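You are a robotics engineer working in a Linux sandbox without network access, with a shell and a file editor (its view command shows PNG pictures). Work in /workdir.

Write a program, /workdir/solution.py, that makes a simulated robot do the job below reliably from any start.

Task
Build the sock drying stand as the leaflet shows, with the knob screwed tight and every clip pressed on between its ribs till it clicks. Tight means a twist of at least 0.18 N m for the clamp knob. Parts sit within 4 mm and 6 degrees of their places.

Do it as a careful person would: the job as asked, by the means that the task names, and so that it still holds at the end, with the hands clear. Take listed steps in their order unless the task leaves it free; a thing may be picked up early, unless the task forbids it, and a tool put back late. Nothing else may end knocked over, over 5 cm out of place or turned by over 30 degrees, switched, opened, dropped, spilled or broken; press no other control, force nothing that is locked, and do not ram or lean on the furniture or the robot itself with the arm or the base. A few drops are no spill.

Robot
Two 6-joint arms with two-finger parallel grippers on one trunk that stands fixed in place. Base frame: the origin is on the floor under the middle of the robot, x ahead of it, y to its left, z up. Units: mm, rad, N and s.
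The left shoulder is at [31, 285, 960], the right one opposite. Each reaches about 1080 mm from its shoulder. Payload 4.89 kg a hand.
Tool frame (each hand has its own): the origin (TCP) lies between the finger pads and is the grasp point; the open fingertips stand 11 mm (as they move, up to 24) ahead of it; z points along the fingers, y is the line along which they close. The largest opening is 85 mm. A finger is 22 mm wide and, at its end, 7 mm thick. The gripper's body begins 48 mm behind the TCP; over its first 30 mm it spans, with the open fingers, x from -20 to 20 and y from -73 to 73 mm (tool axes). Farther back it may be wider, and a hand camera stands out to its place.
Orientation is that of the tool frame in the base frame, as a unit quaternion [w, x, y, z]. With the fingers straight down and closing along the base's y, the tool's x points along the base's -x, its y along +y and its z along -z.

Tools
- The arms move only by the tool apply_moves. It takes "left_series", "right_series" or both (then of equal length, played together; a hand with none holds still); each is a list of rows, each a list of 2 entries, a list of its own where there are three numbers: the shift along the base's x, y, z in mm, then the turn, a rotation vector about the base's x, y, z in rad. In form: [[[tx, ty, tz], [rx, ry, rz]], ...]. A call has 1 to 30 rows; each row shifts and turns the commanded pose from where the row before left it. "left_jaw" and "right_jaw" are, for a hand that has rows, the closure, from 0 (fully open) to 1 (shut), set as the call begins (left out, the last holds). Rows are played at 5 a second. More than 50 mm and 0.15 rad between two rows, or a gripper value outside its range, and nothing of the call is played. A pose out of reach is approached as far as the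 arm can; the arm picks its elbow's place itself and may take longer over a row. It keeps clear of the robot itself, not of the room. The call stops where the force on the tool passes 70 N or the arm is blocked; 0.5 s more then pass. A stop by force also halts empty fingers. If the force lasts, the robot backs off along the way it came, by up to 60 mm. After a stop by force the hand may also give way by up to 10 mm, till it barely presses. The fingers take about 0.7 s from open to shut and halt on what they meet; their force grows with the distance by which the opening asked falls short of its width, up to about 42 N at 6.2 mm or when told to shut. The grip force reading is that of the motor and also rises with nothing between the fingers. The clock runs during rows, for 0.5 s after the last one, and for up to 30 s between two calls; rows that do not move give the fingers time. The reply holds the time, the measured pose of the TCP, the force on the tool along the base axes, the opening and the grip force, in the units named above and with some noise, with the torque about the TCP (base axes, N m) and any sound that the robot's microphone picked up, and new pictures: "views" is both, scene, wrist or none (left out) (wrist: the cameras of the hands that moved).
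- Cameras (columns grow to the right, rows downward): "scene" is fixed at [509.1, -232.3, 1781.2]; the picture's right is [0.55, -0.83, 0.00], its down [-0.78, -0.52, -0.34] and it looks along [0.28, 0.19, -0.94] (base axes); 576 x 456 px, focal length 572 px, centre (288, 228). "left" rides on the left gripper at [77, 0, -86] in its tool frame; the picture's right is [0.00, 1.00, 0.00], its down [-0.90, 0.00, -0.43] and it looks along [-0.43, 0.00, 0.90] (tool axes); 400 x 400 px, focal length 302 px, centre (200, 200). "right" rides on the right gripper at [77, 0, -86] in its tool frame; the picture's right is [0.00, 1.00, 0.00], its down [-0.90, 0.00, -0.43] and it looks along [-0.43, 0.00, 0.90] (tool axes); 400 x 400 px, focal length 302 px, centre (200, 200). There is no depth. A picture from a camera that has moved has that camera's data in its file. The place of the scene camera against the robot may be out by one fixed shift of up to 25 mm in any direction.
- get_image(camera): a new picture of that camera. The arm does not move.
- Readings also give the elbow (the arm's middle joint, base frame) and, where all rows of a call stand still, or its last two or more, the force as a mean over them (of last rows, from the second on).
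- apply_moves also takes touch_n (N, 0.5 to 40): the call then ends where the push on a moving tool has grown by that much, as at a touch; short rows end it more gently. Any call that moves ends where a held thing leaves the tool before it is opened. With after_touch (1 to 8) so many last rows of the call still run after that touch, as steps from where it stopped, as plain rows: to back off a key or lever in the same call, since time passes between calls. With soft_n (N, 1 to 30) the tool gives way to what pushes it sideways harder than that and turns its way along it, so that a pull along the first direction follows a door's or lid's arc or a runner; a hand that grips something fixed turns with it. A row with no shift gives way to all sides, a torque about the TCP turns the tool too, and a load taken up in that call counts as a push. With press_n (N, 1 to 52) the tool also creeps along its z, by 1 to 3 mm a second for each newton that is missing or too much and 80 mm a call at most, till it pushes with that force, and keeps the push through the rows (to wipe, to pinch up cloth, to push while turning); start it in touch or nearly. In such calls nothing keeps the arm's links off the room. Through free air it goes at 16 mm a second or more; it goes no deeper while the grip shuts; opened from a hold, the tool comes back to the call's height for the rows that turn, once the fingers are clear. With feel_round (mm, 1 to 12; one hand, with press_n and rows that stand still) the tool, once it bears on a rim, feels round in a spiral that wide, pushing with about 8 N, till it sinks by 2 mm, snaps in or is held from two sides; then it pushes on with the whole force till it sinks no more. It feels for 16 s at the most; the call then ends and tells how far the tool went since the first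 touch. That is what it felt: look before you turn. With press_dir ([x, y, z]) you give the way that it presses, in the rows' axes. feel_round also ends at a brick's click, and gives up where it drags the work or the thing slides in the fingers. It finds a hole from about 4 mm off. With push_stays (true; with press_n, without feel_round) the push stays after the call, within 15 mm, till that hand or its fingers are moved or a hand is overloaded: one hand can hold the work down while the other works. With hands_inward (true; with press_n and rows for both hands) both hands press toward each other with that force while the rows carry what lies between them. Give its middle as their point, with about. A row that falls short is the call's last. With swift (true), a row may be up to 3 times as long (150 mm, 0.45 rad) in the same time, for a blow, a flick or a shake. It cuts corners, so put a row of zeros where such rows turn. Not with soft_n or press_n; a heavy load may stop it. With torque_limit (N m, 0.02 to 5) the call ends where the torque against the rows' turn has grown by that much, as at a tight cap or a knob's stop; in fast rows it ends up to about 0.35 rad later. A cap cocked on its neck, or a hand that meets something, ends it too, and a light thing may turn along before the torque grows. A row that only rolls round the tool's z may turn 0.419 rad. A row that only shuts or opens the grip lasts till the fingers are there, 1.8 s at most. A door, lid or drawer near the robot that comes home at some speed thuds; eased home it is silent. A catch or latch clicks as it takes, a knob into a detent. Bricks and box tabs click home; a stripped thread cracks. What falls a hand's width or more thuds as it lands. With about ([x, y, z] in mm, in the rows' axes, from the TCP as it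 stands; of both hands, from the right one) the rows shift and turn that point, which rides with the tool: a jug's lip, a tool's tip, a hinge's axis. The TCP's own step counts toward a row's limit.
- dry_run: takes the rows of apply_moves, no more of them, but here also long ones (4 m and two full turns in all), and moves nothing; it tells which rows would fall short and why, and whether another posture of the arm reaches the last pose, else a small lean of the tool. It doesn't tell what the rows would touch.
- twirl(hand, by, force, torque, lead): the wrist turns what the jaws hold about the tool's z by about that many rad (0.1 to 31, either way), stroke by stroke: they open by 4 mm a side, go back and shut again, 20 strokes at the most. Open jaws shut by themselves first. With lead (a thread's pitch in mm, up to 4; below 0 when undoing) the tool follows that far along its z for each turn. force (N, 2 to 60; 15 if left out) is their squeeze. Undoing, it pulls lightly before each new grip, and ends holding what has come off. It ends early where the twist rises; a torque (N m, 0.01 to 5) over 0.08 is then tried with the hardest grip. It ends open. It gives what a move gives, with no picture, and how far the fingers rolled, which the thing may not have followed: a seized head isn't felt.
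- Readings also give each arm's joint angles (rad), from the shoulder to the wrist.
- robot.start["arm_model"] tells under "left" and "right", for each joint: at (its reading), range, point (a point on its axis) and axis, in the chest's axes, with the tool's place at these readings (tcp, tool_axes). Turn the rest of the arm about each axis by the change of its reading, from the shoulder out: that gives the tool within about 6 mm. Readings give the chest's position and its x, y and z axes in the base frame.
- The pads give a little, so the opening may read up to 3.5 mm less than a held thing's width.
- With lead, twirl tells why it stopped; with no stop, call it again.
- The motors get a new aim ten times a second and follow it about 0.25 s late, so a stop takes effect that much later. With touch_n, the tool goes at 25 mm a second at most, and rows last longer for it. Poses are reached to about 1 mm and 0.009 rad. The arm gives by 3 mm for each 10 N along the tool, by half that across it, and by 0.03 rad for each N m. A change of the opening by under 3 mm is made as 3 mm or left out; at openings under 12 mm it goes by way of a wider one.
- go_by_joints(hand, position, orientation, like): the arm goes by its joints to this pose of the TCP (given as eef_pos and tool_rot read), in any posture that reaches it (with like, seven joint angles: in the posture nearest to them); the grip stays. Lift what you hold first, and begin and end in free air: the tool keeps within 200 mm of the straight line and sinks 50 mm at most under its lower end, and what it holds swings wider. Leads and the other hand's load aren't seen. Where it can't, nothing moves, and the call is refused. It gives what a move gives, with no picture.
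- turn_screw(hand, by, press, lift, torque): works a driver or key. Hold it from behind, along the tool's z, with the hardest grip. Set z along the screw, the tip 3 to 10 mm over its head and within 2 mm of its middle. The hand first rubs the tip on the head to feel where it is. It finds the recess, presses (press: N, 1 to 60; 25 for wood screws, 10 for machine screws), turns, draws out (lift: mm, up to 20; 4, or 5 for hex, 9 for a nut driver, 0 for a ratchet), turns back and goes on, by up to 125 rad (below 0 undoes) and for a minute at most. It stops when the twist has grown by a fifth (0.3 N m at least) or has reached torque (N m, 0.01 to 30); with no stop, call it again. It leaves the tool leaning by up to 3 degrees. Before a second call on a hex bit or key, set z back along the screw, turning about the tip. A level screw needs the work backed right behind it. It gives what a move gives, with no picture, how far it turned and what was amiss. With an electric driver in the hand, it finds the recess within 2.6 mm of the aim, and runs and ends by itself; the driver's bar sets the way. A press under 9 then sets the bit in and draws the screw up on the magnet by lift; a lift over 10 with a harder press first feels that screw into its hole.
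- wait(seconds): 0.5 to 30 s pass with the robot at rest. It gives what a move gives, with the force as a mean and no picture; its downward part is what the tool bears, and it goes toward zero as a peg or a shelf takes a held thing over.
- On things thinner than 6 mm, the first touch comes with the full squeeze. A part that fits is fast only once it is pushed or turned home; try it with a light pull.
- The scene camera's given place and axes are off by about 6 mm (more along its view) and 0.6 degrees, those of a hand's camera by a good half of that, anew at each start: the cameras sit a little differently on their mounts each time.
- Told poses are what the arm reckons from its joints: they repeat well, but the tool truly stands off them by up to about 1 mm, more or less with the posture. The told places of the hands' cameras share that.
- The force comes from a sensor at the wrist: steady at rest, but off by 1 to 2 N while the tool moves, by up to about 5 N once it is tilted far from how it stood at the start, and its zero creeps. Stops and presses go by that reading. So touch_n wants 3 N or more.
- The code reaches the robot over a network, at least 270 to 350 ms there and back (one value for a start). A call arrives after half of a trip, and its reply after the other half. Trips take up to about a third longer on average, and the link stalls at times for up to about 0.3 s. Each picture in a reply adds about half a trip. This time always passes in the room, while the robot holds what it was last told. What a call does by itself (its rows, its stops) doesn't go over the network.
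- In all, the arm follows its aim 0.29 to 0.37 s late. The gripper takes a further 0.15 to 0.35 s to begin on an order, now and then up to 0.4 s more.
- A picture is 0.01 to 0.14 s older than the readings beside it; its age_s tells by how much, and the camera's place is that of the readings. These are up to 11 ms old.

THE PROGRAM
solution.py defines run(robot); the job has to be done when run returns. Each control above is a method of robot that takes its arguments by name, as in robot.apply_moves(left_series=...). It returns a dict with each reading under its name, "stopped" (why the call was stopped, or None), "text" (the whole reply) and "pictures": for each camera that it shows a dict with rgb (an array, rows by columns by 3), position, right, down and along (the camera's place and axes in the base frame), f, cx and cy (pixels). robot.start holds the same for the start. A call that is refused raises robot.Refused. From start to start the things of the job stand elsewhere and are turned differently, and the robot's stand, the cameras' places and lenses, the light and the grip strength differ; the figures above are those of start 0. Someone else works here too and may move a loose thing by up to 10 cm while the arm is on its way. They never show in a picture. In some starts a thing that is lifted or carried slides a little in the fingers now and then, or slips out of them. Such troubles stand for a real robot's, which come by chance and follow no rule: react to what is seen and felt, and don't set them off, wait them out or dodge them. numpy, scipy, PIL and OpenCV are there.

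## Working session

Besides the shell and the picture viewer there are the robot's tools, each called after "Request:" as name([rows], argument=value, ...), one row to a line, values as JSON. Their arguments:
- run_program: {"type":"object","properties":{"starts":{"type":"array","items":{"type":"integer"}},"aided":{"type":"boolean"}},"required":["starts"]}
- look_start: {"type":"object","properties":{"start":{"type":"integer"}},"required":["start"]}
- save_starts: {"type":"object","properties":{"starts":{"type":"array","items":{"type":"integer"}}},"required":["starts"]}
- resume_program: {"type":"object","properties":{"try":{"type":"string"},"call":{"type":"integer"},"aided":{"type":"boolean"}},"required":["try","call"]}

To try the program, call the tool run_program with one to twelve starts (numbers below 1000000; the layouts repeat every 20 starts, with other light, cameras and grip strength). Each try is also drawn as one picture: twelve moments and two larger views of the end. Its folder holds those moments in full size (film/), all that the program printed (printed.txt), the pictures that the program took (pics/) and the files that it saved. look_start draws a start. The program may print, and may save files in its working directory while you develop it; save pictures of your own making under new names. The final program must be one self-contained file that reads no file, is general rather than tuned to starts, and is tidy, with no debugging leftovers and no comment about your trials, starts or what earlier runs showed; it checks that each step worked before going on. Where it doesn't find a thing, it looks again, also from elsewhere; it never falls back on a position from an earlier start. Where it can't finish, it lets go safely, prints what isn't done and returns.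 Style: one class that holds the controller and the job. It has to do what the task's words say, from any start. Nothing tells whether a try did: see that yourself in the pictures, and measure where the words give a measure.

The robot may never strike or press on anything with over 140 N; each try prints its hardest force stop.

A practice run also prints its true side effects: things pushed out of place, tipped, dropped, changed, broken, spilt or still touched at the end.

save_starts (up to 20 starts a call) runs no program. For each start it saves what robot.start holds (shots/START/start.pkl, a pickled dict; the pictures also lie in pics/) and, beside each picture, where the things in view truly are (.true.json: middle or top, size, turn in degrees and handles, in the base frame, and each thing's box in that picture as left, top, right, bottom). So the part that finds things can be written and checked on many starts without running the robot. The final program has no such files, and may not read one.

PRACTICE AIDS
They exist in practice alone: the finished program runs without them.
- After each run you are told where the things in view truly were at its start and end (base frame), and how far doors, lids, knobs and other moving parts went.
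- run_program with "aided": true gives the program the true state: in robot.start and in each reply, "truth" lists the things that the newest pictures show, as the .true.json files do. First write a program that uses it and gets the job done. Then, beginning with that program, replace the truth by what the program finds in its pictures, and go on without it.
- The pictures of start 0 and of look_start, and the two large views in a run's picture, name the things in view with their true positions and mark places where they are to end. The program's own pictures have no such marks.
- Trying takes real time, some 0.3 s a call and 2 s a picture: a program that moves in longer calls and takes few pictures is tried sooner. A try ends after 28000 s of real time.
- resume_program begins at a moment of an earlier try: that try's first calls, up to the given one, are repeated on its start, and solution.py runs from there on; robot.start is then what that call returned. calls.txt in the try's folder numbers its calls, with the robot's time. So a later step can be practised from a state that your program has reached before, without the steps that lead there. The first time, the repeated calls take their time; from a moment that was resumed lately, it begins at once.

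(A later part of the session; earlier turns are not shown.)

```bash
cd /workdir && sed -n 1,400p src/d_job.py
```

```text
# ---------------------------------------------------------------------------- the job

FINGERS_DOWN = tool_axes(-Z, Y)
MOST_STEPS, MOST_SETBACKS = 120, 30
TIGHT = 0.26               # the twist (N m) that the knob is given, with a margin over the 0.18 asked for
NUDGES = [pose(8 * way) for way in drum(1, (0,), 6)]
SLIDES = [pose((x, 0, z), angle * Y) for x, z, angle in (
    (0, 7, 0), (0, -7, 0), (7, 0, 0), (-7, 0, 0), (0, 0, 0.2), (0, 0, -0.2), (0, 14, 0), (0, 0, 0.4), (0, 0, -0.4))]


def by_cost(options):
    return sorted(options, key=lambda option: option[0])


def matches(result):
    return result.share > 0.6 and result.weakest > 0.3


def station(arm, kind, at, grasp, things):
    """The poses in free air from which the open hand (back) and the laden one (above) reach a part's place."""
    tool = at @ grasp.pose
    back = way_out(arm, tool, -tool[:3, 2], 48, things + [make_thing(kind, at)], grasp.width + SLACK)
    for direction in () if back is None else (Z, -tool[:3, 2]):
        above = way_out(arm, tool, direction, 24, things, grasp.width, (kind, inverse(grasp.pose)))
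        if above is not None:
            return Record(back=back, above=above)
    return None


def seat_station(arm, kind, at, grasp, things):
    """The same for a seat, which the part enters straight from above."""
    tool, where = at @ grasp.pose, SEATS[kind]
    over = shifted(tool, where.rise * Z)
    above = shifted(over, -where.aside * unit(tool[:3, 0] * (1, 1, 0)))
    joints = solve(arm, straight(tool, over, 15) + [above], SPARE)
    if np.isnan(joints).any() or clearance(body(arm, joints, grasp.width), things).min() < 1:
        return None
    back = way_out(arm, tool, -tool[:3, 2], 48, things + [make_thing(kind, at)], grasp.width + SLACK)
    return None if back is None else Record(back=back, above=above)


class StandBuilder:
    """The controller and the job.  A step that fails raises RuntimeError, and the next one starts afresh."""

    def __init__(self, robot):
        self.robot = robot
        self.arms = [make_arm(robot.start, hand) for hand in HANDS]
        self.things, self.lost = [], []
        self.area = self.site = self.busy = None
        self.tight = self.inspected = False
        self.setbacks = 0
        self.random = np.random.default_rng(0)
        self.read(robot.start)

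    # ------------------------------------------------------------------------ what is known

    def read(self, reply):
        self.reply = reply
        for arm in self.arms:
            w, *xyz = reply[f"{arm.name}_tool_rot"]
            arm.tool = pose(reply[f"{arm.name}_eef_pos"], Rotation.from_quat([*xyz, w]).as_matrix())
            arm.joints = np.delete(reply[f"{arm.name}_joint angles"], 2)
            arm.opening = reply[f"{arm.name}_opening"]
            if arm.part:
                arm.part.pose = arm.tool @ inverse(arm.grasp.pose)

    def other(self, arm):
        return without(self.arms, arm)[0]

    def spheres(self, arm):
        return body(arm, arm.joints, arm.opening)[0]

    def of_kind(self, *kinds):
        return [thing for thing in self.things if thing.kind in kinds]

    def loose(self, *kinds):
        return [thing for thing in self.of_kind(*kinds or SEATS) if not thing.base]

    def borne_by(self, base):
        """A part with all that it bears."""
        return [base] + [part for thing in self.things if thing.base is base for part in self.borne_by(thing)]

    def displace(self, base, motion):
        for thing in self.borne_by(base):
            thing.pose = motion @ thing.pose

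    def lose(self, *things):
        self.things = without(self.things, *things)
        self.lost = without(self.lost, *things) + list(things)

    def doubt(self, point, radius):
        self.lose(*[part for part in self.loose() if distance_to(part, [point])[0] < radius])

    def whim(self):
        """A random cost that grows with the setbacks, so that what has failed is tried another way."""
        return self.random.random() * min(self.setbacks, 4) * 0.5

    # ------------------------------------------------------------------------ moving

    def move(self, arm, tools=(), opening=None, still=1, look=False, **options):
        """Takes a hand through poses, one a row.  Gives its camera's view at the end, if asked to look."""
        tools = [arm.tool, *tools]
        tools = tools[1:] + tools[-1:] * still
        if opening is not None:
            options[f"{arm.name}_jaw"] = float(np.clip(1 - opening / 85, 0, 1))
        while tools:
            batch, tools = tools[:MOST_ROWS], tools[MOST_ROWS:]
            options[f"{arm.name}_series"] = [[(end - start)[:3, 3].tolist(), turn_between(start, end).round(6).tolist()]
                                             for start, end in zip([arm.tool, *batch], batch)]
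            self.read(self.robot.apply_moves(views="wrist" if look and not tools else "none", **options))
            arm.clicked |= any(sound in self.reply["text"] for sound in ("snap", "click"))
            if arm.part and (arm.opening < arm.grasp.width - 5 or "left the tool" in (self.reply["stopped"] or "")):
                part, arm.part = arm.part, None
                self.lose(part)
                raise RuntimeError(f"the {part.kind} slipped out of the hand")
            if self.reply["stopped"]:
                if not options.keys() & {"touch_n", "torque_limit", "press_n"}:
                    raise RuntimeError(self.reply["stopped"])
                break
        return make_view(self.reply["pictures"][arm.name], arm.tool, arm.opening, arm.mount) if look else None

    def feel_along(self, arm, *tools, step=5.0):
        """Goes slowly by straight ways till a touch.  Gives how far short of the last pose it stopped."""
        way = [at for start, end in zip([arm.tool, *tools], tools) for at in straight(start, end, step)]
        self.move(arm, way, touch_n=4.5)
        return norm((arm.tool - tools[-1])[:3, 3])

    def travel(self, arm, tool, opening=None, lead=None, look=True):
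        """Goes through free air to a pose, first straight to lead if that is given."""
        start, end = arm.joints if lead is None else solve(arm, lead), solve(arm, tool)
        load = arm.part and (arm.part.kind, inverse(arm.grasp.pose))
        way = not np.isnan([start, end]).any() and route(
            arm, start, end, without(self.things, arm.part), self.spheres(self.other(arm)),
            max(arm.opening, opening or 0), load)
        if not way:
            raise RuntimeError("there is no free way for the hand")
        view = self.move(arm, ([] if lead is None else straight(arm.tool, lead, 25)) + way, opening, 2 * look, look)
        if look and rows_needed([arm.tool, tool])[0] > 0.3:
            raise RuntimeError("the hand fell short")
        return view

    def back_off(self, arm):
        """Takes a hand into free air: up if it holds a part, else back along its fingers."""
        load = arm.part and (arm.part.kind, inverse(arm.grasp.pose))
        things, other = without(self.things, arm.part), self.spheres(self.other(arm))
        here = body(arm, arm.joints, arm.opening, load)
        if clearance(here, things, other, CRUISE)[0] < FREE / 2:
            ways = (Z, -arm.tool[:3, 2])[::1 if load else -1]
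            ends = [way_out(arm, arm.tool, way, 24, things, arm.opening, load, other, 0) for way in ways]
            self.feel_along(arm, next((end for end in ends if end is not None), shifted(arm.tool, 60 * ways[0])))

    def park(self, arm):
        rest_pose = pose((520, -450 * arm.mirror[1], 1050), FINGERS_DOWN)
        if norm((arm.tool - rest_pose)[:3, 3]) > 30:
            self.travel(arm, rest_pose, look=False)

    def use(self, arm):
        self.park(self.other(arm))
        self.busy = arm

    # ------------------------------------------------------------------------ looking

    def survey(self):
        """Looks over the table with both hands, finds where their cameras truly sit, and finds the things."""
        views = []
        for arm, stops in zip(self.arms, ((120, 320, 520), (-70, -260, -450))):
            own = [self.travel(arm, pose((768, y, 1076), turn(0.11 * Y) @ FINGERS_DOWN), 85) for y in stops]
            errors = [error for error, share in map(mount_error, own) if share > 0.6]
            arm.mount = np.median(errors, 0) if errors else arm.mount
            for view in own:
                view.eye += view.gripper.pose[:3, :3] @ arm.mount
            views += own
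        self.things = list(filter(None, [find_leaflet(views)]))
        for kind, count in COUNTS.items():
            found = find(views, kind, self.things, count)
            self.things += found
            if kind != "batten":
                self.lost += [make_thing(kind, pose((850, 0, TABLE))) for _ in range(count - len(found))]
        corners = np.vstack([placed(thing.pose, thing.shape.corners) for thing in self.of_kind(*COUNTS)] + [[800, 0, 0]])
        self.area = corners[:, :2].min(0), corners[:, :2].max(0)
        self.lose(*self.of_kind("foot"))    # its socket's heading shows only from nearer by

    def look_at(self, point, distance):
        """A view of a point by whichever open hand gets to point at it most easily."""
        options = []
        for arm, tilt, further in itertools.product(self.arms, (0, 0.3, 0.6, 0.9), (0, 80, 160)):
            lean = turn(tilt * unit(np.cross(point - arm.base, Z)))
            place = point + (distance + further) * lean[:, 2]
            tools = [pose(place, lean @ turn(k * QUARTER / 2 * Z) @ FINGERS_DOWN) for k in range(8)]
            for tool, joints in zip(tools, solve(arm, tools, SPARE)):
                if not np.isnan(joints[0]):
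                    cost = (3 * tilt + further / 40 + (arm is not self.busy) + apart(point, arm.base) / 300
                            + np.abs(joints - arm.joints).max() / 2 + 2 * self.whim())
                    options.append((cost, arm, tool, joints))
        for _, arm, tool, joints in by_cost(options):
            if clearance(body(arm, joints, 85), self.things, None, CRUISE)[0] > FREE:
                self.use(arm)
                return self.travel(arm, tool, 85)
        return None

    def search(self):
        """Finds a lost thing: where it was last, and then over the whole table."""
        wanted = min(self.lost, key=lambda thing: list(COUNTS).index(thing.kind))
        last, distance = middle_of(wanted), 130 if wanted.kind == "foot" else 210
        sweep = [np.array([x, y, TABLE]) for x in (700, 950) for y in range(-500, 700, 220)]
        stops = [(np.append(last[:2], TABLE + 12), distance)]
        stops += [(point, 280) for point in sorted(sweep, key=lambda point: apart(point, last))]
        closer_looks = 4
        while stops:
            point, far = stops.pop(0)
            view = self.look_at(point, far)
            for thing in sorted(self.lost, key=lambda thing: thing is not wanted) if view else ():
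                for found in find([view], thing.kind, self.things, 1, point):
                    if apart(middle_of(found), point) < 80 and (far == distance or thing.kind != "foot"):
                        self.restore(thing, found.pose)
                    elif thing is wanted and closer_looks:
                        closer_looks -= 1
                        stops.insert(0, (middle_of(found), distance))
            if len(without(self.lost, wanted)) == len(self.lost):
                return
        self.setbacks += MOST_SETBACKS // 3
        raise RuntimeError(f"the {wanted.kind} is nowhere to be seen")

    def restore(self, thing, at):
        if thing.kind == "foot":    # it looks alike in four turns, and what it bears goes with it
            at = at @ pose(rotation=round((heading_of(thing.pose) - heading_of(at)) / QUARTER) * QUARTER * Z)
        self.displace(thing, at @ inverse(thing.pose))
        self.lost = without(self.lost, thing)
        self.things.append(thing)

    def refit(self, view, thing, spread, frame=None, starts=(), hiding=()):
        """Fits a thing, with all that it bears, to a view, and moves it there if it matches."""
        group = self.borne_by(thing)
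        result = best_fit(view, group, [view.gripper, *hiding, *without(self.things, *group)], spread, frame, starts)
        if matches(result):
            self.displace(thing, result.motion)
        return result

    def see_lying(self, view, part):
        """Makes sure that a part lies where it is thought to, and learns just where."""
        if not matches(self.refit(view, part, ON_TABLE, starts=NUDGES)):
            self.lose(part)
            raise RuntimeError(f"the {part.kind} is not where it was")

    def see_held(self, view, arm):
        """Learns how a part sits between the fingers."""
        part, pads = arm.part, arm.tool @ pose((fingertip(arm.opening) - 8) * Z)
        others = [view.gripper, *without(self.things, part)]
        result = fit(view, [part], others, AS_GRASPED, pads)
        if not matches(result) or norm(placed(result.motion, middle_of(part)) - middle_of(part)) > 1.2:
            result = best_fit(view, [part], others, SLID, pads, SLIDES)
        if matches(result):
            part.pose = result.motion @ part.pose
            arm.grasp.pose = inverse(part.pose) @ arm.tool
        return matches(result)

    def see_stand(self, view):
        """Learns how the stand's parts lean and turn in their play.  Tells whether it is there at all."""
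        built = [part for kind in PLAY for part in self.of_kind(kind) if part.base]
        if not built:
            return self.refit(view, self.of_kind("foot")[0], (3, 3, 1e-3, 1e-3, 1e-3, 0.02)).share > 0.35
        shares = []
        for part in built:
            height, play = PLAY[part.kind]
            if self.tight and part.kind != "pole":
                play = (*play[:3], 1e-3, 1e-3, play[5])
            shares.append(self.refit(view, part, play, part.pose @ pose(height * Z)).share)
        return max(shares) > 0.5

    def shows_seated(self, view, part):
        """Whether a view shows a part in its seat, or at least nothing else where it would show."""
        others = [view.gripper, *without(self.things, part)]
        result = fit(view, [part], others, (1, 1, 1, 0.01, 0.02, 0.4 if part.kind == "knob" else 0.02), part.pose)
        return result.share > 0.55 or result.count < 20

    # ------------------------------------------------------------------------ planning

    def picks(self, part, at, arms=None):
        """The (cost, arm, grasp, joints) of a part's grasps that are in reach."""
        support = support_under(placed(at, part.shape.middle), without(self.things, part))
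        options = list(grasps(part.kind, at, TABLE + (SUPPORTS[support.kind] if support else 0)))
        return [(grasp.cost + 0.7 * (arm is not self.busy) + 0.15 * np.abs(joints - arm.joints).max() + self.whim(),
                 arm, grasp, joints)
                for arm in arms or self.arms if options
                for grasp, joints in zip(options, solve(arm, [at @ grasp.pose for grasp in options], SPARE))
                if not np.isnan(joints[0])]

    def free_seats(self, kind):
        """The seats that a kind has yet to fill; those that balance the stand cost less."""
        centre = self.of_kind("foot")[0].pose[:3, 3]
        taken = [part.pose[:3, 3] for part in self.of_kind(kind) if part.base]
        seats = [Record(base=base, place=place, pose=seat_pose(kind, base, place))
                 for base in self.of_kind(SEATS[kind].base) for place in SEATS[kind].poses]
        for option in seats:
            offset = option.pose[:3, 3] - centre
            option.cost = apart(offset, sum(centre - point for point in taken)) / max(apart(offset, 0), 20)
        return [option for option in seats if all(apart(option.pose[:3, 3], point) > 12 for point in taken)]

    def seatings(self, seats, arm, grasp, start):
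        """The (cost, seat) of those seats that a grasp brings into reach."""
        tools = np.array([option.pose @ grasp.pose for option in seats])
        return [(option.cost + 2 * (1 + tool[2, 2]) + 0.3 * np.abs(joints - start).max() + self.whim(), option)
                for option, tool, joints in zip(seats, tools, solve(arm, tools, SPARE)) if not np.isnan(joints[0])]

    def plan_direct(self, part, at):
        """One grasp that takes a part from a pose into a seat."""
        seats, things, blocked = self.free_seats(part.kind), without(self.things, part), []
        options = [(cost + more, arm, grasp, option) for cost, arm, grasp, joints in self.picks(part, at) if grasp.final
                   for more, option in self.seatings(seats, arm, grasp, joints)]
        for cost, arm, grasp, option in by_cost(options):
            if (arm.name, id(grasp)) in blocked:
                continue
            if not station(arm, part.kind, at, grasp, things):
                blocked.append((arm.name, id(grasp)))
            elif seat_station(arm, part.kind, option.pose, grasp, things):
                return Record(cost=cost, part=part, arm=arm, grasp=grasp, meeting=None, seat=option)
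        return None

    def plan_handover(self, part, at):
        """A grasp, and a place in the air where the other hand takes the part over to seat it."""
        kind, seats, things = part.kind, self.free_seats(part.kind), without(self.things, part)
        places = box((740, 810), range(-300, 301, 100), (870, 960, 1070))
        costs = (places[:, 2] - 870) / 150 + apart(places, at[:3, 3]) / 400 + ramp(apart(places, self.site[:3, 3]), 200, 100)
        takes = [(grasp.cost, taker, grasp, option) for taker in self.arms for grasp in grasps(kind, np.eye(4), -np.inf)
                 if grasp.final for option in itertools.islice(
                     (option for _, option in by_cost(self.seatings(seats, taker, grasp, taker.joints))
                      if seat_station(taker, kind, option.pose, grasp, things)), 1)]
        pairs = [(cost + more, giver, grasp, taker, take, option) for cost, giver, grasp, _ in self.picks(part, at)
                 for more, taker, take, option in takes if taker is not giver]
        for cost, giver, grasp, taker, take, option in by_cost(pairs):
            meetings = self.meetings(kind, giver, grasp, taker, take, places, costs, things)
            if hands_fit(grasp, take) and station(giver, kind, at, grasp, things):
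                for meeting in meetings:
                    return Record(cost=cost, part=part, arm=giver, grasp=grasp, meeting=meeting, take=take, seat=option)
        return None

    @staticmethod
    def meetings(kind, giver, grasp, taker, take, places, costs, things):
        """Free poses of a part at which the two hands hold it from above, each from its own side."""
        first, second = grasp.pose[:3, 2], take.pose[:3, 2]
        upright = tool_axes(-Z, giver.mirror[1] * Y) @ tool_axes(unit(first + second), unit(first - second)).T
        headings = (0, 0.35, -0.35, 0.7, -0.7)
        poses = np.array([pose(place - rotation @ SHAPES[kind].middle, rotation) for heading in headings
                          for rotation in [turn(heading * Z) @ upright] for place in places])
        giving, taking = solve(giver, poses @ grasp.pose, 2 * SPARE), solve(taker, poses @ take.pose, 2 * SPARE)
        costs = np.add.outer(np.abs(headings), costs).ravel() + 0 * (giving + taking)[:, 0]
        for k in np.argsort(costs)[:min(60, np.isfinite(costs).sum())]:
            held = things + [make_thing(kind, poses[k])]
            givers, takers = body(giver, giving[k], grasp.width), body(taker, taking[k], take.width)
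            if clearance(np.hstack([givers, takers]), things, None, CRUISE)[0] > 2 * FREE and all(
                    way_out(arm, tool, -tool[:3, 2], 48, held, width + SLACK, None, other[0]) is not None
                    for arm, tool, width, other in ((giver, poses[k] @ grasp.pose, grasp.width, takers),
                                                    (taker, poses[k] @ take.pose, take.width, givers))):
                yield poses[k]

    def free_spots(self, part):
        """The (cost, point) of roomy places among the parts, near this one and in easy reach."""
        low, high = self.area
        points = box(np.arange(low[0] + 40, high[0] - 40, 15), np.arange(low[1] + 30, high[1] - 30, 15), (TABLE + 8,))
        room = np.min([distance_to(thing, points) for thing in without(self.things, part)] + [self.off_track(points)], 0)
        reach = np.min([apart(points, arm.base) for arm in self.arms], 0)
        costs = (3 * ramp(room, part.shape.radius + 50, 20) + ramp(reach, 760, 1060) * 5 + ramp(points[:, 0], low[0] + 90, low[0])
                 + apart(points, middle_of(part)) / 400 + 6 * ramp(apart(points, self.site[:3, 3]), 250, 150))
        costs[room < 25] = np.inf
        spots = []
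        while len(spots) < 24 and costs.min() < np.inf:
            spots.append((costs.min() + self.whim(), points[costs.argmin()] * (1, 1, 0)))
            costs[apart(points, spots[-1][1]) < 40] = np.inf
        return spots

    def plan_set_down(self, part, picks, suits=None):
        """One of these grasps, and a place on the table for the part that suits what is to follow."""
        kind, things = part.kind, without(self.things, part)
        future = things + finished_stand(self.site)
        targets = [(cost + 3 * rank, shifted(pose(rotation=k * 30 * DEGREE * Z) @ way.poses[0], point))
                   for cost, point in self.free_spots(part) for rank, way in SET_DOWN[kind] for k in range(12)]
        poses = np.array([at for _, at in targets]).reshape(-1, 4, 4)
        options = []
        for cost, arm, grasp, start in picks:
            tools = poses @ grasp.pose
            costs = ([more for more, _ in targets] + 3 * (1 + tools[:, 2, 2])
                     + 0.3 * np.abs(solve(arm, tools, SPARE) - start).max(1))
            usable = np.nonzero(np.isfinite(costs) & (tools[:, 2, 2] < -0.45))[0]
            if len(usable) and (arm.part or station(arm, kind, part.pose, grasp, things)):
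                options += [(cost + costs[k], arm, grasp, k) for k in usable]
        refused = set()
        for cost, arm, grasp, k in by_cost(options)[:1500]:
            at = poses[k]
            corners = placed(at, part.shape.corners)[:, :2]
            if k in refused or (corners < self.area[0]).any() or (corners > self.area[1]).any():
                continue
            points = placed(at, part_points(kind))
            if min([distance_to(thing, points).min() for thing in things] + [self.off_track(points).min()]) < 10:
                refused.add(k)
            elif station(arm, kind, at, grasp, future):
                if not suits or suits(part, at):
                    return Record(cost=cost, part=part, arm=arm, grasp=grasp, meeting=None, seat=None, spot=at)
                refused.add(k)
```

```bash
cd /workdir && sed -n 400,760p src/d_job.py
```

```text
                refused.add(k)
        return None

    def plan(self, kind):
        """The next move towards seating a part of this kind, by the simplest means that there is."""
        def one_step_left(part, at):
            return self.plan_direct(part, at) or (kind == "arm" and self.plan_handover(part, at))

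        parts = self.loose(kind)
        neighbours = [thing for thing in without(self.loose(), *parts)
                      if any(distance_to(thing, [middle_of(part)])[0] < 110 for part in parts)]
        means = ((parts, lambda part: self.plan_direct(part, part.pose)),
                 (parts * (kind == "arm"), lambda part: self.plan_handover(part, part.pose)),
                 (parts, lambda part: self.plan_set_down(part, self.picks(part, part.pose), one_step_left)),
                 (parts * (kind != "arm"), lambda part: self.plan_handover(part, part.pose)),
                 (parts, lambda part: self.plan_set_down(part, self.picks(part, part.pose))),
                 (neighbours, lambda part: self.plan_set_down(part, self.picks(part, part.pose))))
        for candidates, planner in means:
            plans = list(filter(None, map(planner, candidates)))
            if plans:
                return min(plans, key=lambda plan: plan.cost)
        self.lose(*parts)
        raise RuntimeError(f"no hand can get at the {kind}")

    def off_track(self, points, site=None):
        """How far points lie from the track along which the foot has yet to slide."""
        start, end = self.of_kind("foot")[0].pose[:3, 3], (self.site if site is None else site)[:3, 3]
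        return np.min([apart(points, point) for point in np.linspace(start, end, 12)], 0) - 85

    def choose_site(self):
        """Picks a place for the stand that both hands reach all round, with the fewest parts to clear away."""
        foot = self.of_kind("foot")[0].pose
        outlines = [(thing.kind in SEATS, placed(thing.pose, part_points(thing.kind)))
                    for thing in without(self.things, *self.of_kind("foot"))]
        options = []
        for point in box(np.arange(0, 101, 15) + max(self.area[0][0] + 75, 715), np.arange(-90, 61, 15), (TABLE,)):
            cost = max(apart(point, arm.base) - 810 + 30 * arm.mirror[1] for arm in self.arms) / 20
            for movable, points in outlines:
                track = self.off_track(points, pose(point)).min()
                cost += (max(track < 12, ramp(apart(points.mean(0), point), 210, 130)) if movable else 20 * (track < 15))
            options.append((cost, point))
        _, point = by_cost(options)[0]
        turned = (SITE_HEADING - heading_of(foot) + QUARTER / 2) % QUARTER - QUARTER / 2
        self.site = pose(point, (heading_of(foot) + turned) * Z)

    def in_the_way(self):
        """The loose parts that lie on the foot's track, or that no hand could take from under the stand."""
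        fixed = finished_stand(self.site) + self.of_kind("leaflet", "batten")
        return [part for part in self.loose() if self.off_track(placed(part.pose, part_points(part.kind))).min() < 10
                or apart(middle_of(part), self.site[:3, 3]) < 260 and part.kind not in ("pole", "hub")
                and not any(station(arm, part.kind, part.pose, grasp, fixed)
                            for _, arm, grasp, _ in by_cost(self.picks(part, part.pose)) if grasp.cost < 2.5)]

    # ------------------------------------------------------------------------ handling

    def take(self, arm, part, grasp):
        """From a pose behind it, closes the fingers on a part."""
        tool, start = part.pose @ grasp.pose, arm.tool
        behind = shifted(tool, -tool[:3, 2] * norm((tool - start)[:3, 3]))
        if np.isnan(solve(arm, [behind, tool])).any():
            raise RuntimeError(f"the {part.kind} lies out of reach")
        if self.feel_along(arm, behind, tool) < 3:
            self.move(arm, opening=0)
            if -3.5 < arm.opening - grasp.width < 2.5:
                offset = (inverse(tool) @ arm.tool)[:3, 3] * (1, 0, 1)
                arm.part, arm.grasp = part, Record(pose=grasp.pose @ pose(offset), width=grasp.width)
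                return
            self.move(arm, opening=grasp.width + SLACK)
        self.move(arm, straight(arm.tool, behind, 25))
        if not self.other(arm).part:
            self.doubt(tool[:3, 3], 45)
            self.lose(part)
        raise RuntimeError(f"the fingers did not get the {part.kind}")

    def release(self, arm):
        """Lets go and draws back along the fingers.  Gives the view from there."""
        opening, arm.part = arm.grasp.width + SLACK, None
        direction = -arm.tool[:3, 2]
        back = way_out(arm, arm.tool, direction, 48, self.things, opening, None, self.spheres(self.other(arm)), 0)
        way = straight(arm.tool, shifted(arm.tool, 60 * direction) if back is None else back, 20)
        self.move(arm, opening=opening)
        return self.move(arm, way, still=2, look=True)

    def carry_out(self, plan):
        """Picks a part up, hands it over if need be, and seats it or sets it down."""
        arm, part = plan.arm, plan.part
        stops = station(arm, part.kind, part.pose, plan.grasp, without(self.things, part))
        self.use(arm)
        before = part.pose
        self.see_lying(self.travel(arm, stops.back, plan.grasp.width + SLACK), part)
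        if rows_needed([before, part.pose])[0] > 0.2:
            stops = station(arm, part.kind, part.pose, plan.grasp, without(self.things, part))
            if not stops:
                return
        self.take(arm, part, plan.grasp)
        lead = stops.above
        if plan.meeting is not None:
            arm, lead = self.hand_over(arm, plan, lead), None
        if plan.seat:
            self.seat_part(arm, plan.seat, lead)
        else:
            self.set_down(arm, plan.spot, lead)

    def hand_over(self, giver, plan, lead):
        """Passes a part to the other hand, and gives that hand."""
        part, taker = giver.part, self.other(giver)
        self.see_held(self.travel(giver, plan.meeting @ giver.grasp.pose, lead=lead), giver)
        tool, opening = part.pose @ plan.take.pose, plan.take.width + SLACK
        back = way_out(taker, tool, -tool[:3, 2], 48, self.things, opening, None, self.spheres(giver), 0)
        if back is None:
            raise RuntimeError("the hands cannot meet")
        view = self.travel(taker, back, opening)
        if giver.opening < giver.grasp.width - 5:
            giver.part = None
            self.lose(part)
            raise RuntimeError(f"the {part.kind} slipped out of the hand")
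        self.refit(view, part, OFFERED, part.pose, hiding=[Record(shape=gripper_shape(round(giver.opening)), pose=giver.tool)])
        giver.grasp.pose = inverse(part.pose) @ giver.tool
        self.take(taker, part, plan.take)
        self.release(giver)
        self.use(taker)
        return taker

    def set_down(self, arm, at, lead=None):
        part = arm.part
        stops = station(arm, part.kind, at, arm.grasp, without(self.things, part))
        above = stops.above if stops else shifted(at @ arm.grasp.pose, 70 * Z)
        self.see_held(self.travel(arm, above, lead=lead), arm)
        tool = at @ arm.grasp.pose
        if self.feel_along(arm, shifted(tool, (above - tool)[:3, 3] * Z), shifted(tool, -3 * Z)) > 12:
            self.move(arm, straight(arm.tool, above, 25))
            self.lose(*[thing for thing in without(self.loose(), part) if distance_to(thing, [at[:3, 3]])[0] < 80])
            raise RuntimeError(f"something lies where the {part.kind} was to go")
        view = self.release(arm)
        part.pose = at
        self.see_lying(view, part)

    def seat_part(self, arm, option, lead):
        """Puts the held part into its seat, lets go, and looks whether it sits there."""
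        part, where = arm.part, SEATS[arm.part.kind]
        for nudge in (0, 1.2, -1.2):
            at = seat_pose(part.kind, option.base, option.place)
            stops = seat_station(arm, part.kind, at, arm.grasp, without(self.things, part))
            if not stops:
                raise RuntimeError(f"the {part.kind} sits askew in the hand")
            view = self.travel(arm, stops.above, lead=lead)
            self.see_held(view, arm)
            if not self.see_stand(view):
                self.lose(*self.of_kind("foot"))
                raise RuntimeError("the stand is not where it was")
            at = seat_pose(part.kind, option.base, option.place)
            tool = at @ pose(nudge * X) @ arm.grasp.pose
            over = shifted(tool, (where.entry + 6) * Z)
            self.move(arm, straight(arm.tool, over, 15), still=2)
            if self.push_home(arm, over, tool):
                break
            lead = shifted(arm.tool, (over - arm.tool)[2, 3] * Z + 8 * Z)
            self.feel_along(arm, lead)
        else:
            raise RuntimeError(f"the {part.kind} does not go into its seat")
        view = self.release(arm)
        part.pose, part.base = option.base.pose @ option.place, option.base
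        self.see_stand(view)
        if not self.shows_seated(view, part):
            part.base = None
            self.lose(part)
            raise RuntimeError(f"the {part.kind} did not stay in its seat")

    def push_home(self, arm, over, tool):
        """Lowers the held part into its seat.  Tells whether it went all the way, a clip with its click."""
        def height():
            return (arm.tool - tool)[2, 3]

        arm.clicked, down = False, dict(press_dir=[0, 0, -1])
        self.feel_along(arm, over, shifted(tool, -5 * Z), step=4)
        allowed = 3.5 if arm.part.kind == "knob" else 7
        if height() > allowed:
            self.move(arm, still=3, press_n=10, feel_round=3, **down)
        if height() > allowed or arm.part.kind not in ("blue", "yellow"):
            return height() <= allowed
        for force in (13, 22, 32):
            if not arm.clicked:
                self.move(arm, still=3, press_n=force, **down)
        return arm.clicked

    def slide_foot(self):
        """Draws the foot by its socket to the stand's site."""
        foot = self.of_kind("foot")[0]
        things = without(self.things, foot)
        for _, arm, grasp, _ in by_cost(self.picks(foot, foot.pose)):
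            start, end = foot.pose @ grasp.pose, self.site @ grasp.pose
            joints, opening = solve(arm, straight(start, end, 20), SPARE), grasp.width + SLACK
            back = way_out(arm, start, -start[:3, 2], 72, self.things, opening)
            if back is not None and np.isfinite(joints).all() and clearance(body(arm, joints, opening), things).min() > 5:
                break
        else:
            raise RuntimeError("no hand can slide the foot")
        self.use(arm)
        self.see_lying(self.travel(arm, back, opening), foot)
        self.take(arm, foot, grasp)
        self.move(arm, straight(arm.tool, self.site @ arm.grasp.pose, 14), still=2)
        view = self.release(arm)
        foot.pose = pose(foot.pose[:3, 3] * (1, 1, 0) + TABLE * Z, heading_of(foot.pose) * Z)
        self.see_lying(view, foot)

    def tighten(self):
        """Screws the knob down stroke by stroke, till it resists with the twist that is wanted."""
        knob, swing = self.of_kind("knob")[0], 2.8
        arm = min(self.arms, key=lambda arm: apart(arm.base, knob.pose[:3, 3]) - 30 * (arm is self.busy))
        grasp = next(grasp for grasp in grasps("knob", np.eye(4), -np.inf) if grasp.final)
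        tools = [pose(knob.pose[:3, 3], k * QUARTER * Z) @ grasp.pose for k in range(4)]
        tool, joints = min(zip(tools, solve(arm, tools)), key=lambda pair: np.nan_to_num(abs(pair[1][5]), nan=9))
        tool = tool @ pose(rotation=(-swing - arm.mirror[1] * joints[5]) * Z)
        opening, turned = grasp.width + SLACK, 0.0
        self.use(arm)
        self.travel(arm, shifted(tool, 45 * Z), opening, look=False)
        if self.feel_along(arm, tool) > 3:
            raise RuntimeError("the fingers do not get round the knob")

        def rolls(start, end, step):
            angles = np.linspace(start, end, int(abs(end - start) / step) + 2)
            return [tool @ pose(rotation=angle * Z) for angle in angles]

        for _ in range(12):
            idle = self.reply[f"{arm.name}_wrist_torque"][2]
            self.move(arm, opening=0)
            if abs(arm.opening - grasp.width) > 4:
                self.move(arm, opening=opening)
                raise RuntimeError("the fingers did not get the knob")
            tool = shifted(tool, -PITCH * swing / np.pi * Z * (turned < THREAD / PITCH * 2 * np.pi))
            self.move(arm, rolls(0, 2 * swing, ROW_ROLL if turned < 26 else 0.1), still=0, torque_limit=TIGHT)
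            angle = arm.mirror[1] * arm.joints[5] + swing
            turned += angle
            twist = abs(self.reply[f"{arm.name}_wrist_torque"][2] - idle)
            if self.reply["stopped"] and turned > 25:
                self.tight = True
                break
            self.move(arm, opening=opening)
            self.move(arm, rolls(angle, 0, ROW_ROLL))
        arm.grasp = grasp
        view = self.release(arm)
        if not self.tight:
            raise RuntimeError("the knob does not get tight")
        self.square_up(knob)
        self.see_stand(view)

    def square_up(self, knob):
        """The tight knob has pressed the hub and the arms level."""
        for part in self.of_kind("pole", "hub", "arm"):
            height = PLAY[part.kind][0]
            level = pose(placed(part.pose, height * Z) - height * Z, heading_of(part.pose) * Z)
            self.displace(part, level @ inverse(part.pose))
        knob.pose = knob.base.pose @ pose(216 * Z)

    def inspect(self):
        """Looks the finished stand over from above; a clip that is gone has to be found again."""
        view = self.look_at(middle_of(self.of_kind("hub")[0]), 250)
        if view and self.see_stand(view):
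            for clip in self.of_kind("blue", "yellow"):
                if not self.shows_seated(view, clip):
                    clip.base = None
                    self.lose(clip)
        self.inspected = not self.lost

    # ------------------------------------------------------------------------ the course of the job

    def step(self):
        """Does the next thing that is due.  Tells whether there was any."""
        holder = next((arm for arm in self.arms if arm.part), None)
        due = [kind for kind in SEATS if self.loose(kind)]
        if self.area is None:
            self.survey()
        elif holder:
            self.put_away(holder)
        elif self.lost:
            self.search()
        elif self.site is None:
            self.choose_site()
        elif "pole" in due and self.clear_site():
            pass
        elif not self.tight and set(due) <= {"blue", "yellow"}:
            self.tighten()
        elif due:
            self.carry_out(self.plan(due[0]))
        elif not self.inspected:
            self.inspect()
        else:
            return False
        return True

    def clear_site(self):
        """Moves one part out of the way, or else the foot to its site.  Tells whether there was need."""
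        for part in self.in_the_way():
            plan = self.plan_set_down(part, self.picks(part, part.pose))
            if plan:
                self.carry_out(plan)
                return True
        foot = self.of_kind("foot")[0]
        if apart(foot.pose[:3, 3], self.site[:3, 3]) > 10 or norm(turn_between(foot.pose, self.site)) > 0.12:
            self.slide_foot()
            return True
        return False

    def put_away(self, arm):
        """Frees a hand of the part that a setback has left in it."""
        plan = arm.part.kind != "foot" and self.plan_set_down(arm.part, [(0, arm, arm.grasp, arm.joints)])
        if plan:
            self.use(arm)
            self.set_down(arm, plan.spot)
        else:
            self.let_go(arm)

    def let_go(self, arm):
        """Lowers a held part till something bears it, and opens the hand."""
        part = arm.part
        self.feel_along(arm, shifted(arm.tool, (TABLE - 3 - placed(part.pose, part.shape.corners)[:, 2].min()) * Z))
        self.release(arm)
        self.lose(part)

    def attempt(self, action, *arguments):
        """Gives an action's result, or counts a setback and gives True."""
        try:
            return action(*arguments)
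        except (RuntimeError, self.robot.Refused) as trouble:
            print(f"Setback: {trouble}.")
            self.setbacks += 1
            return True

    def build(self):
        for _ in range(MOST_STEPS):
            setbacks = self.setbacks
            if not self.attempt(self.step) or self.setbacks >= MOST_SETBACKS:
                break
            for arm in self.arms * (self.setbacks > setbacks):
                self.attempt(self.back_off, arm)
        for arm in self.arms:
            if arm.part:
                self.attempt(self.let_go, arm)
            self.attempt(self.back_off, arm)
            self.attempt(self.park, arm)
        undone = [f"{missing} x {kind}" for kind in SEATS
                  if (missing := COUNTS[kind] - sum(bool(part.base) for part in self.of_kind(kind)))]
        undone += ["the knob is not tight"] * (not self.tight)
        print("Not done: " + ", ".join(undone) + "." if undone else "The stand is built.")


def run(robot):
    StandBuilder(robot).build()
```

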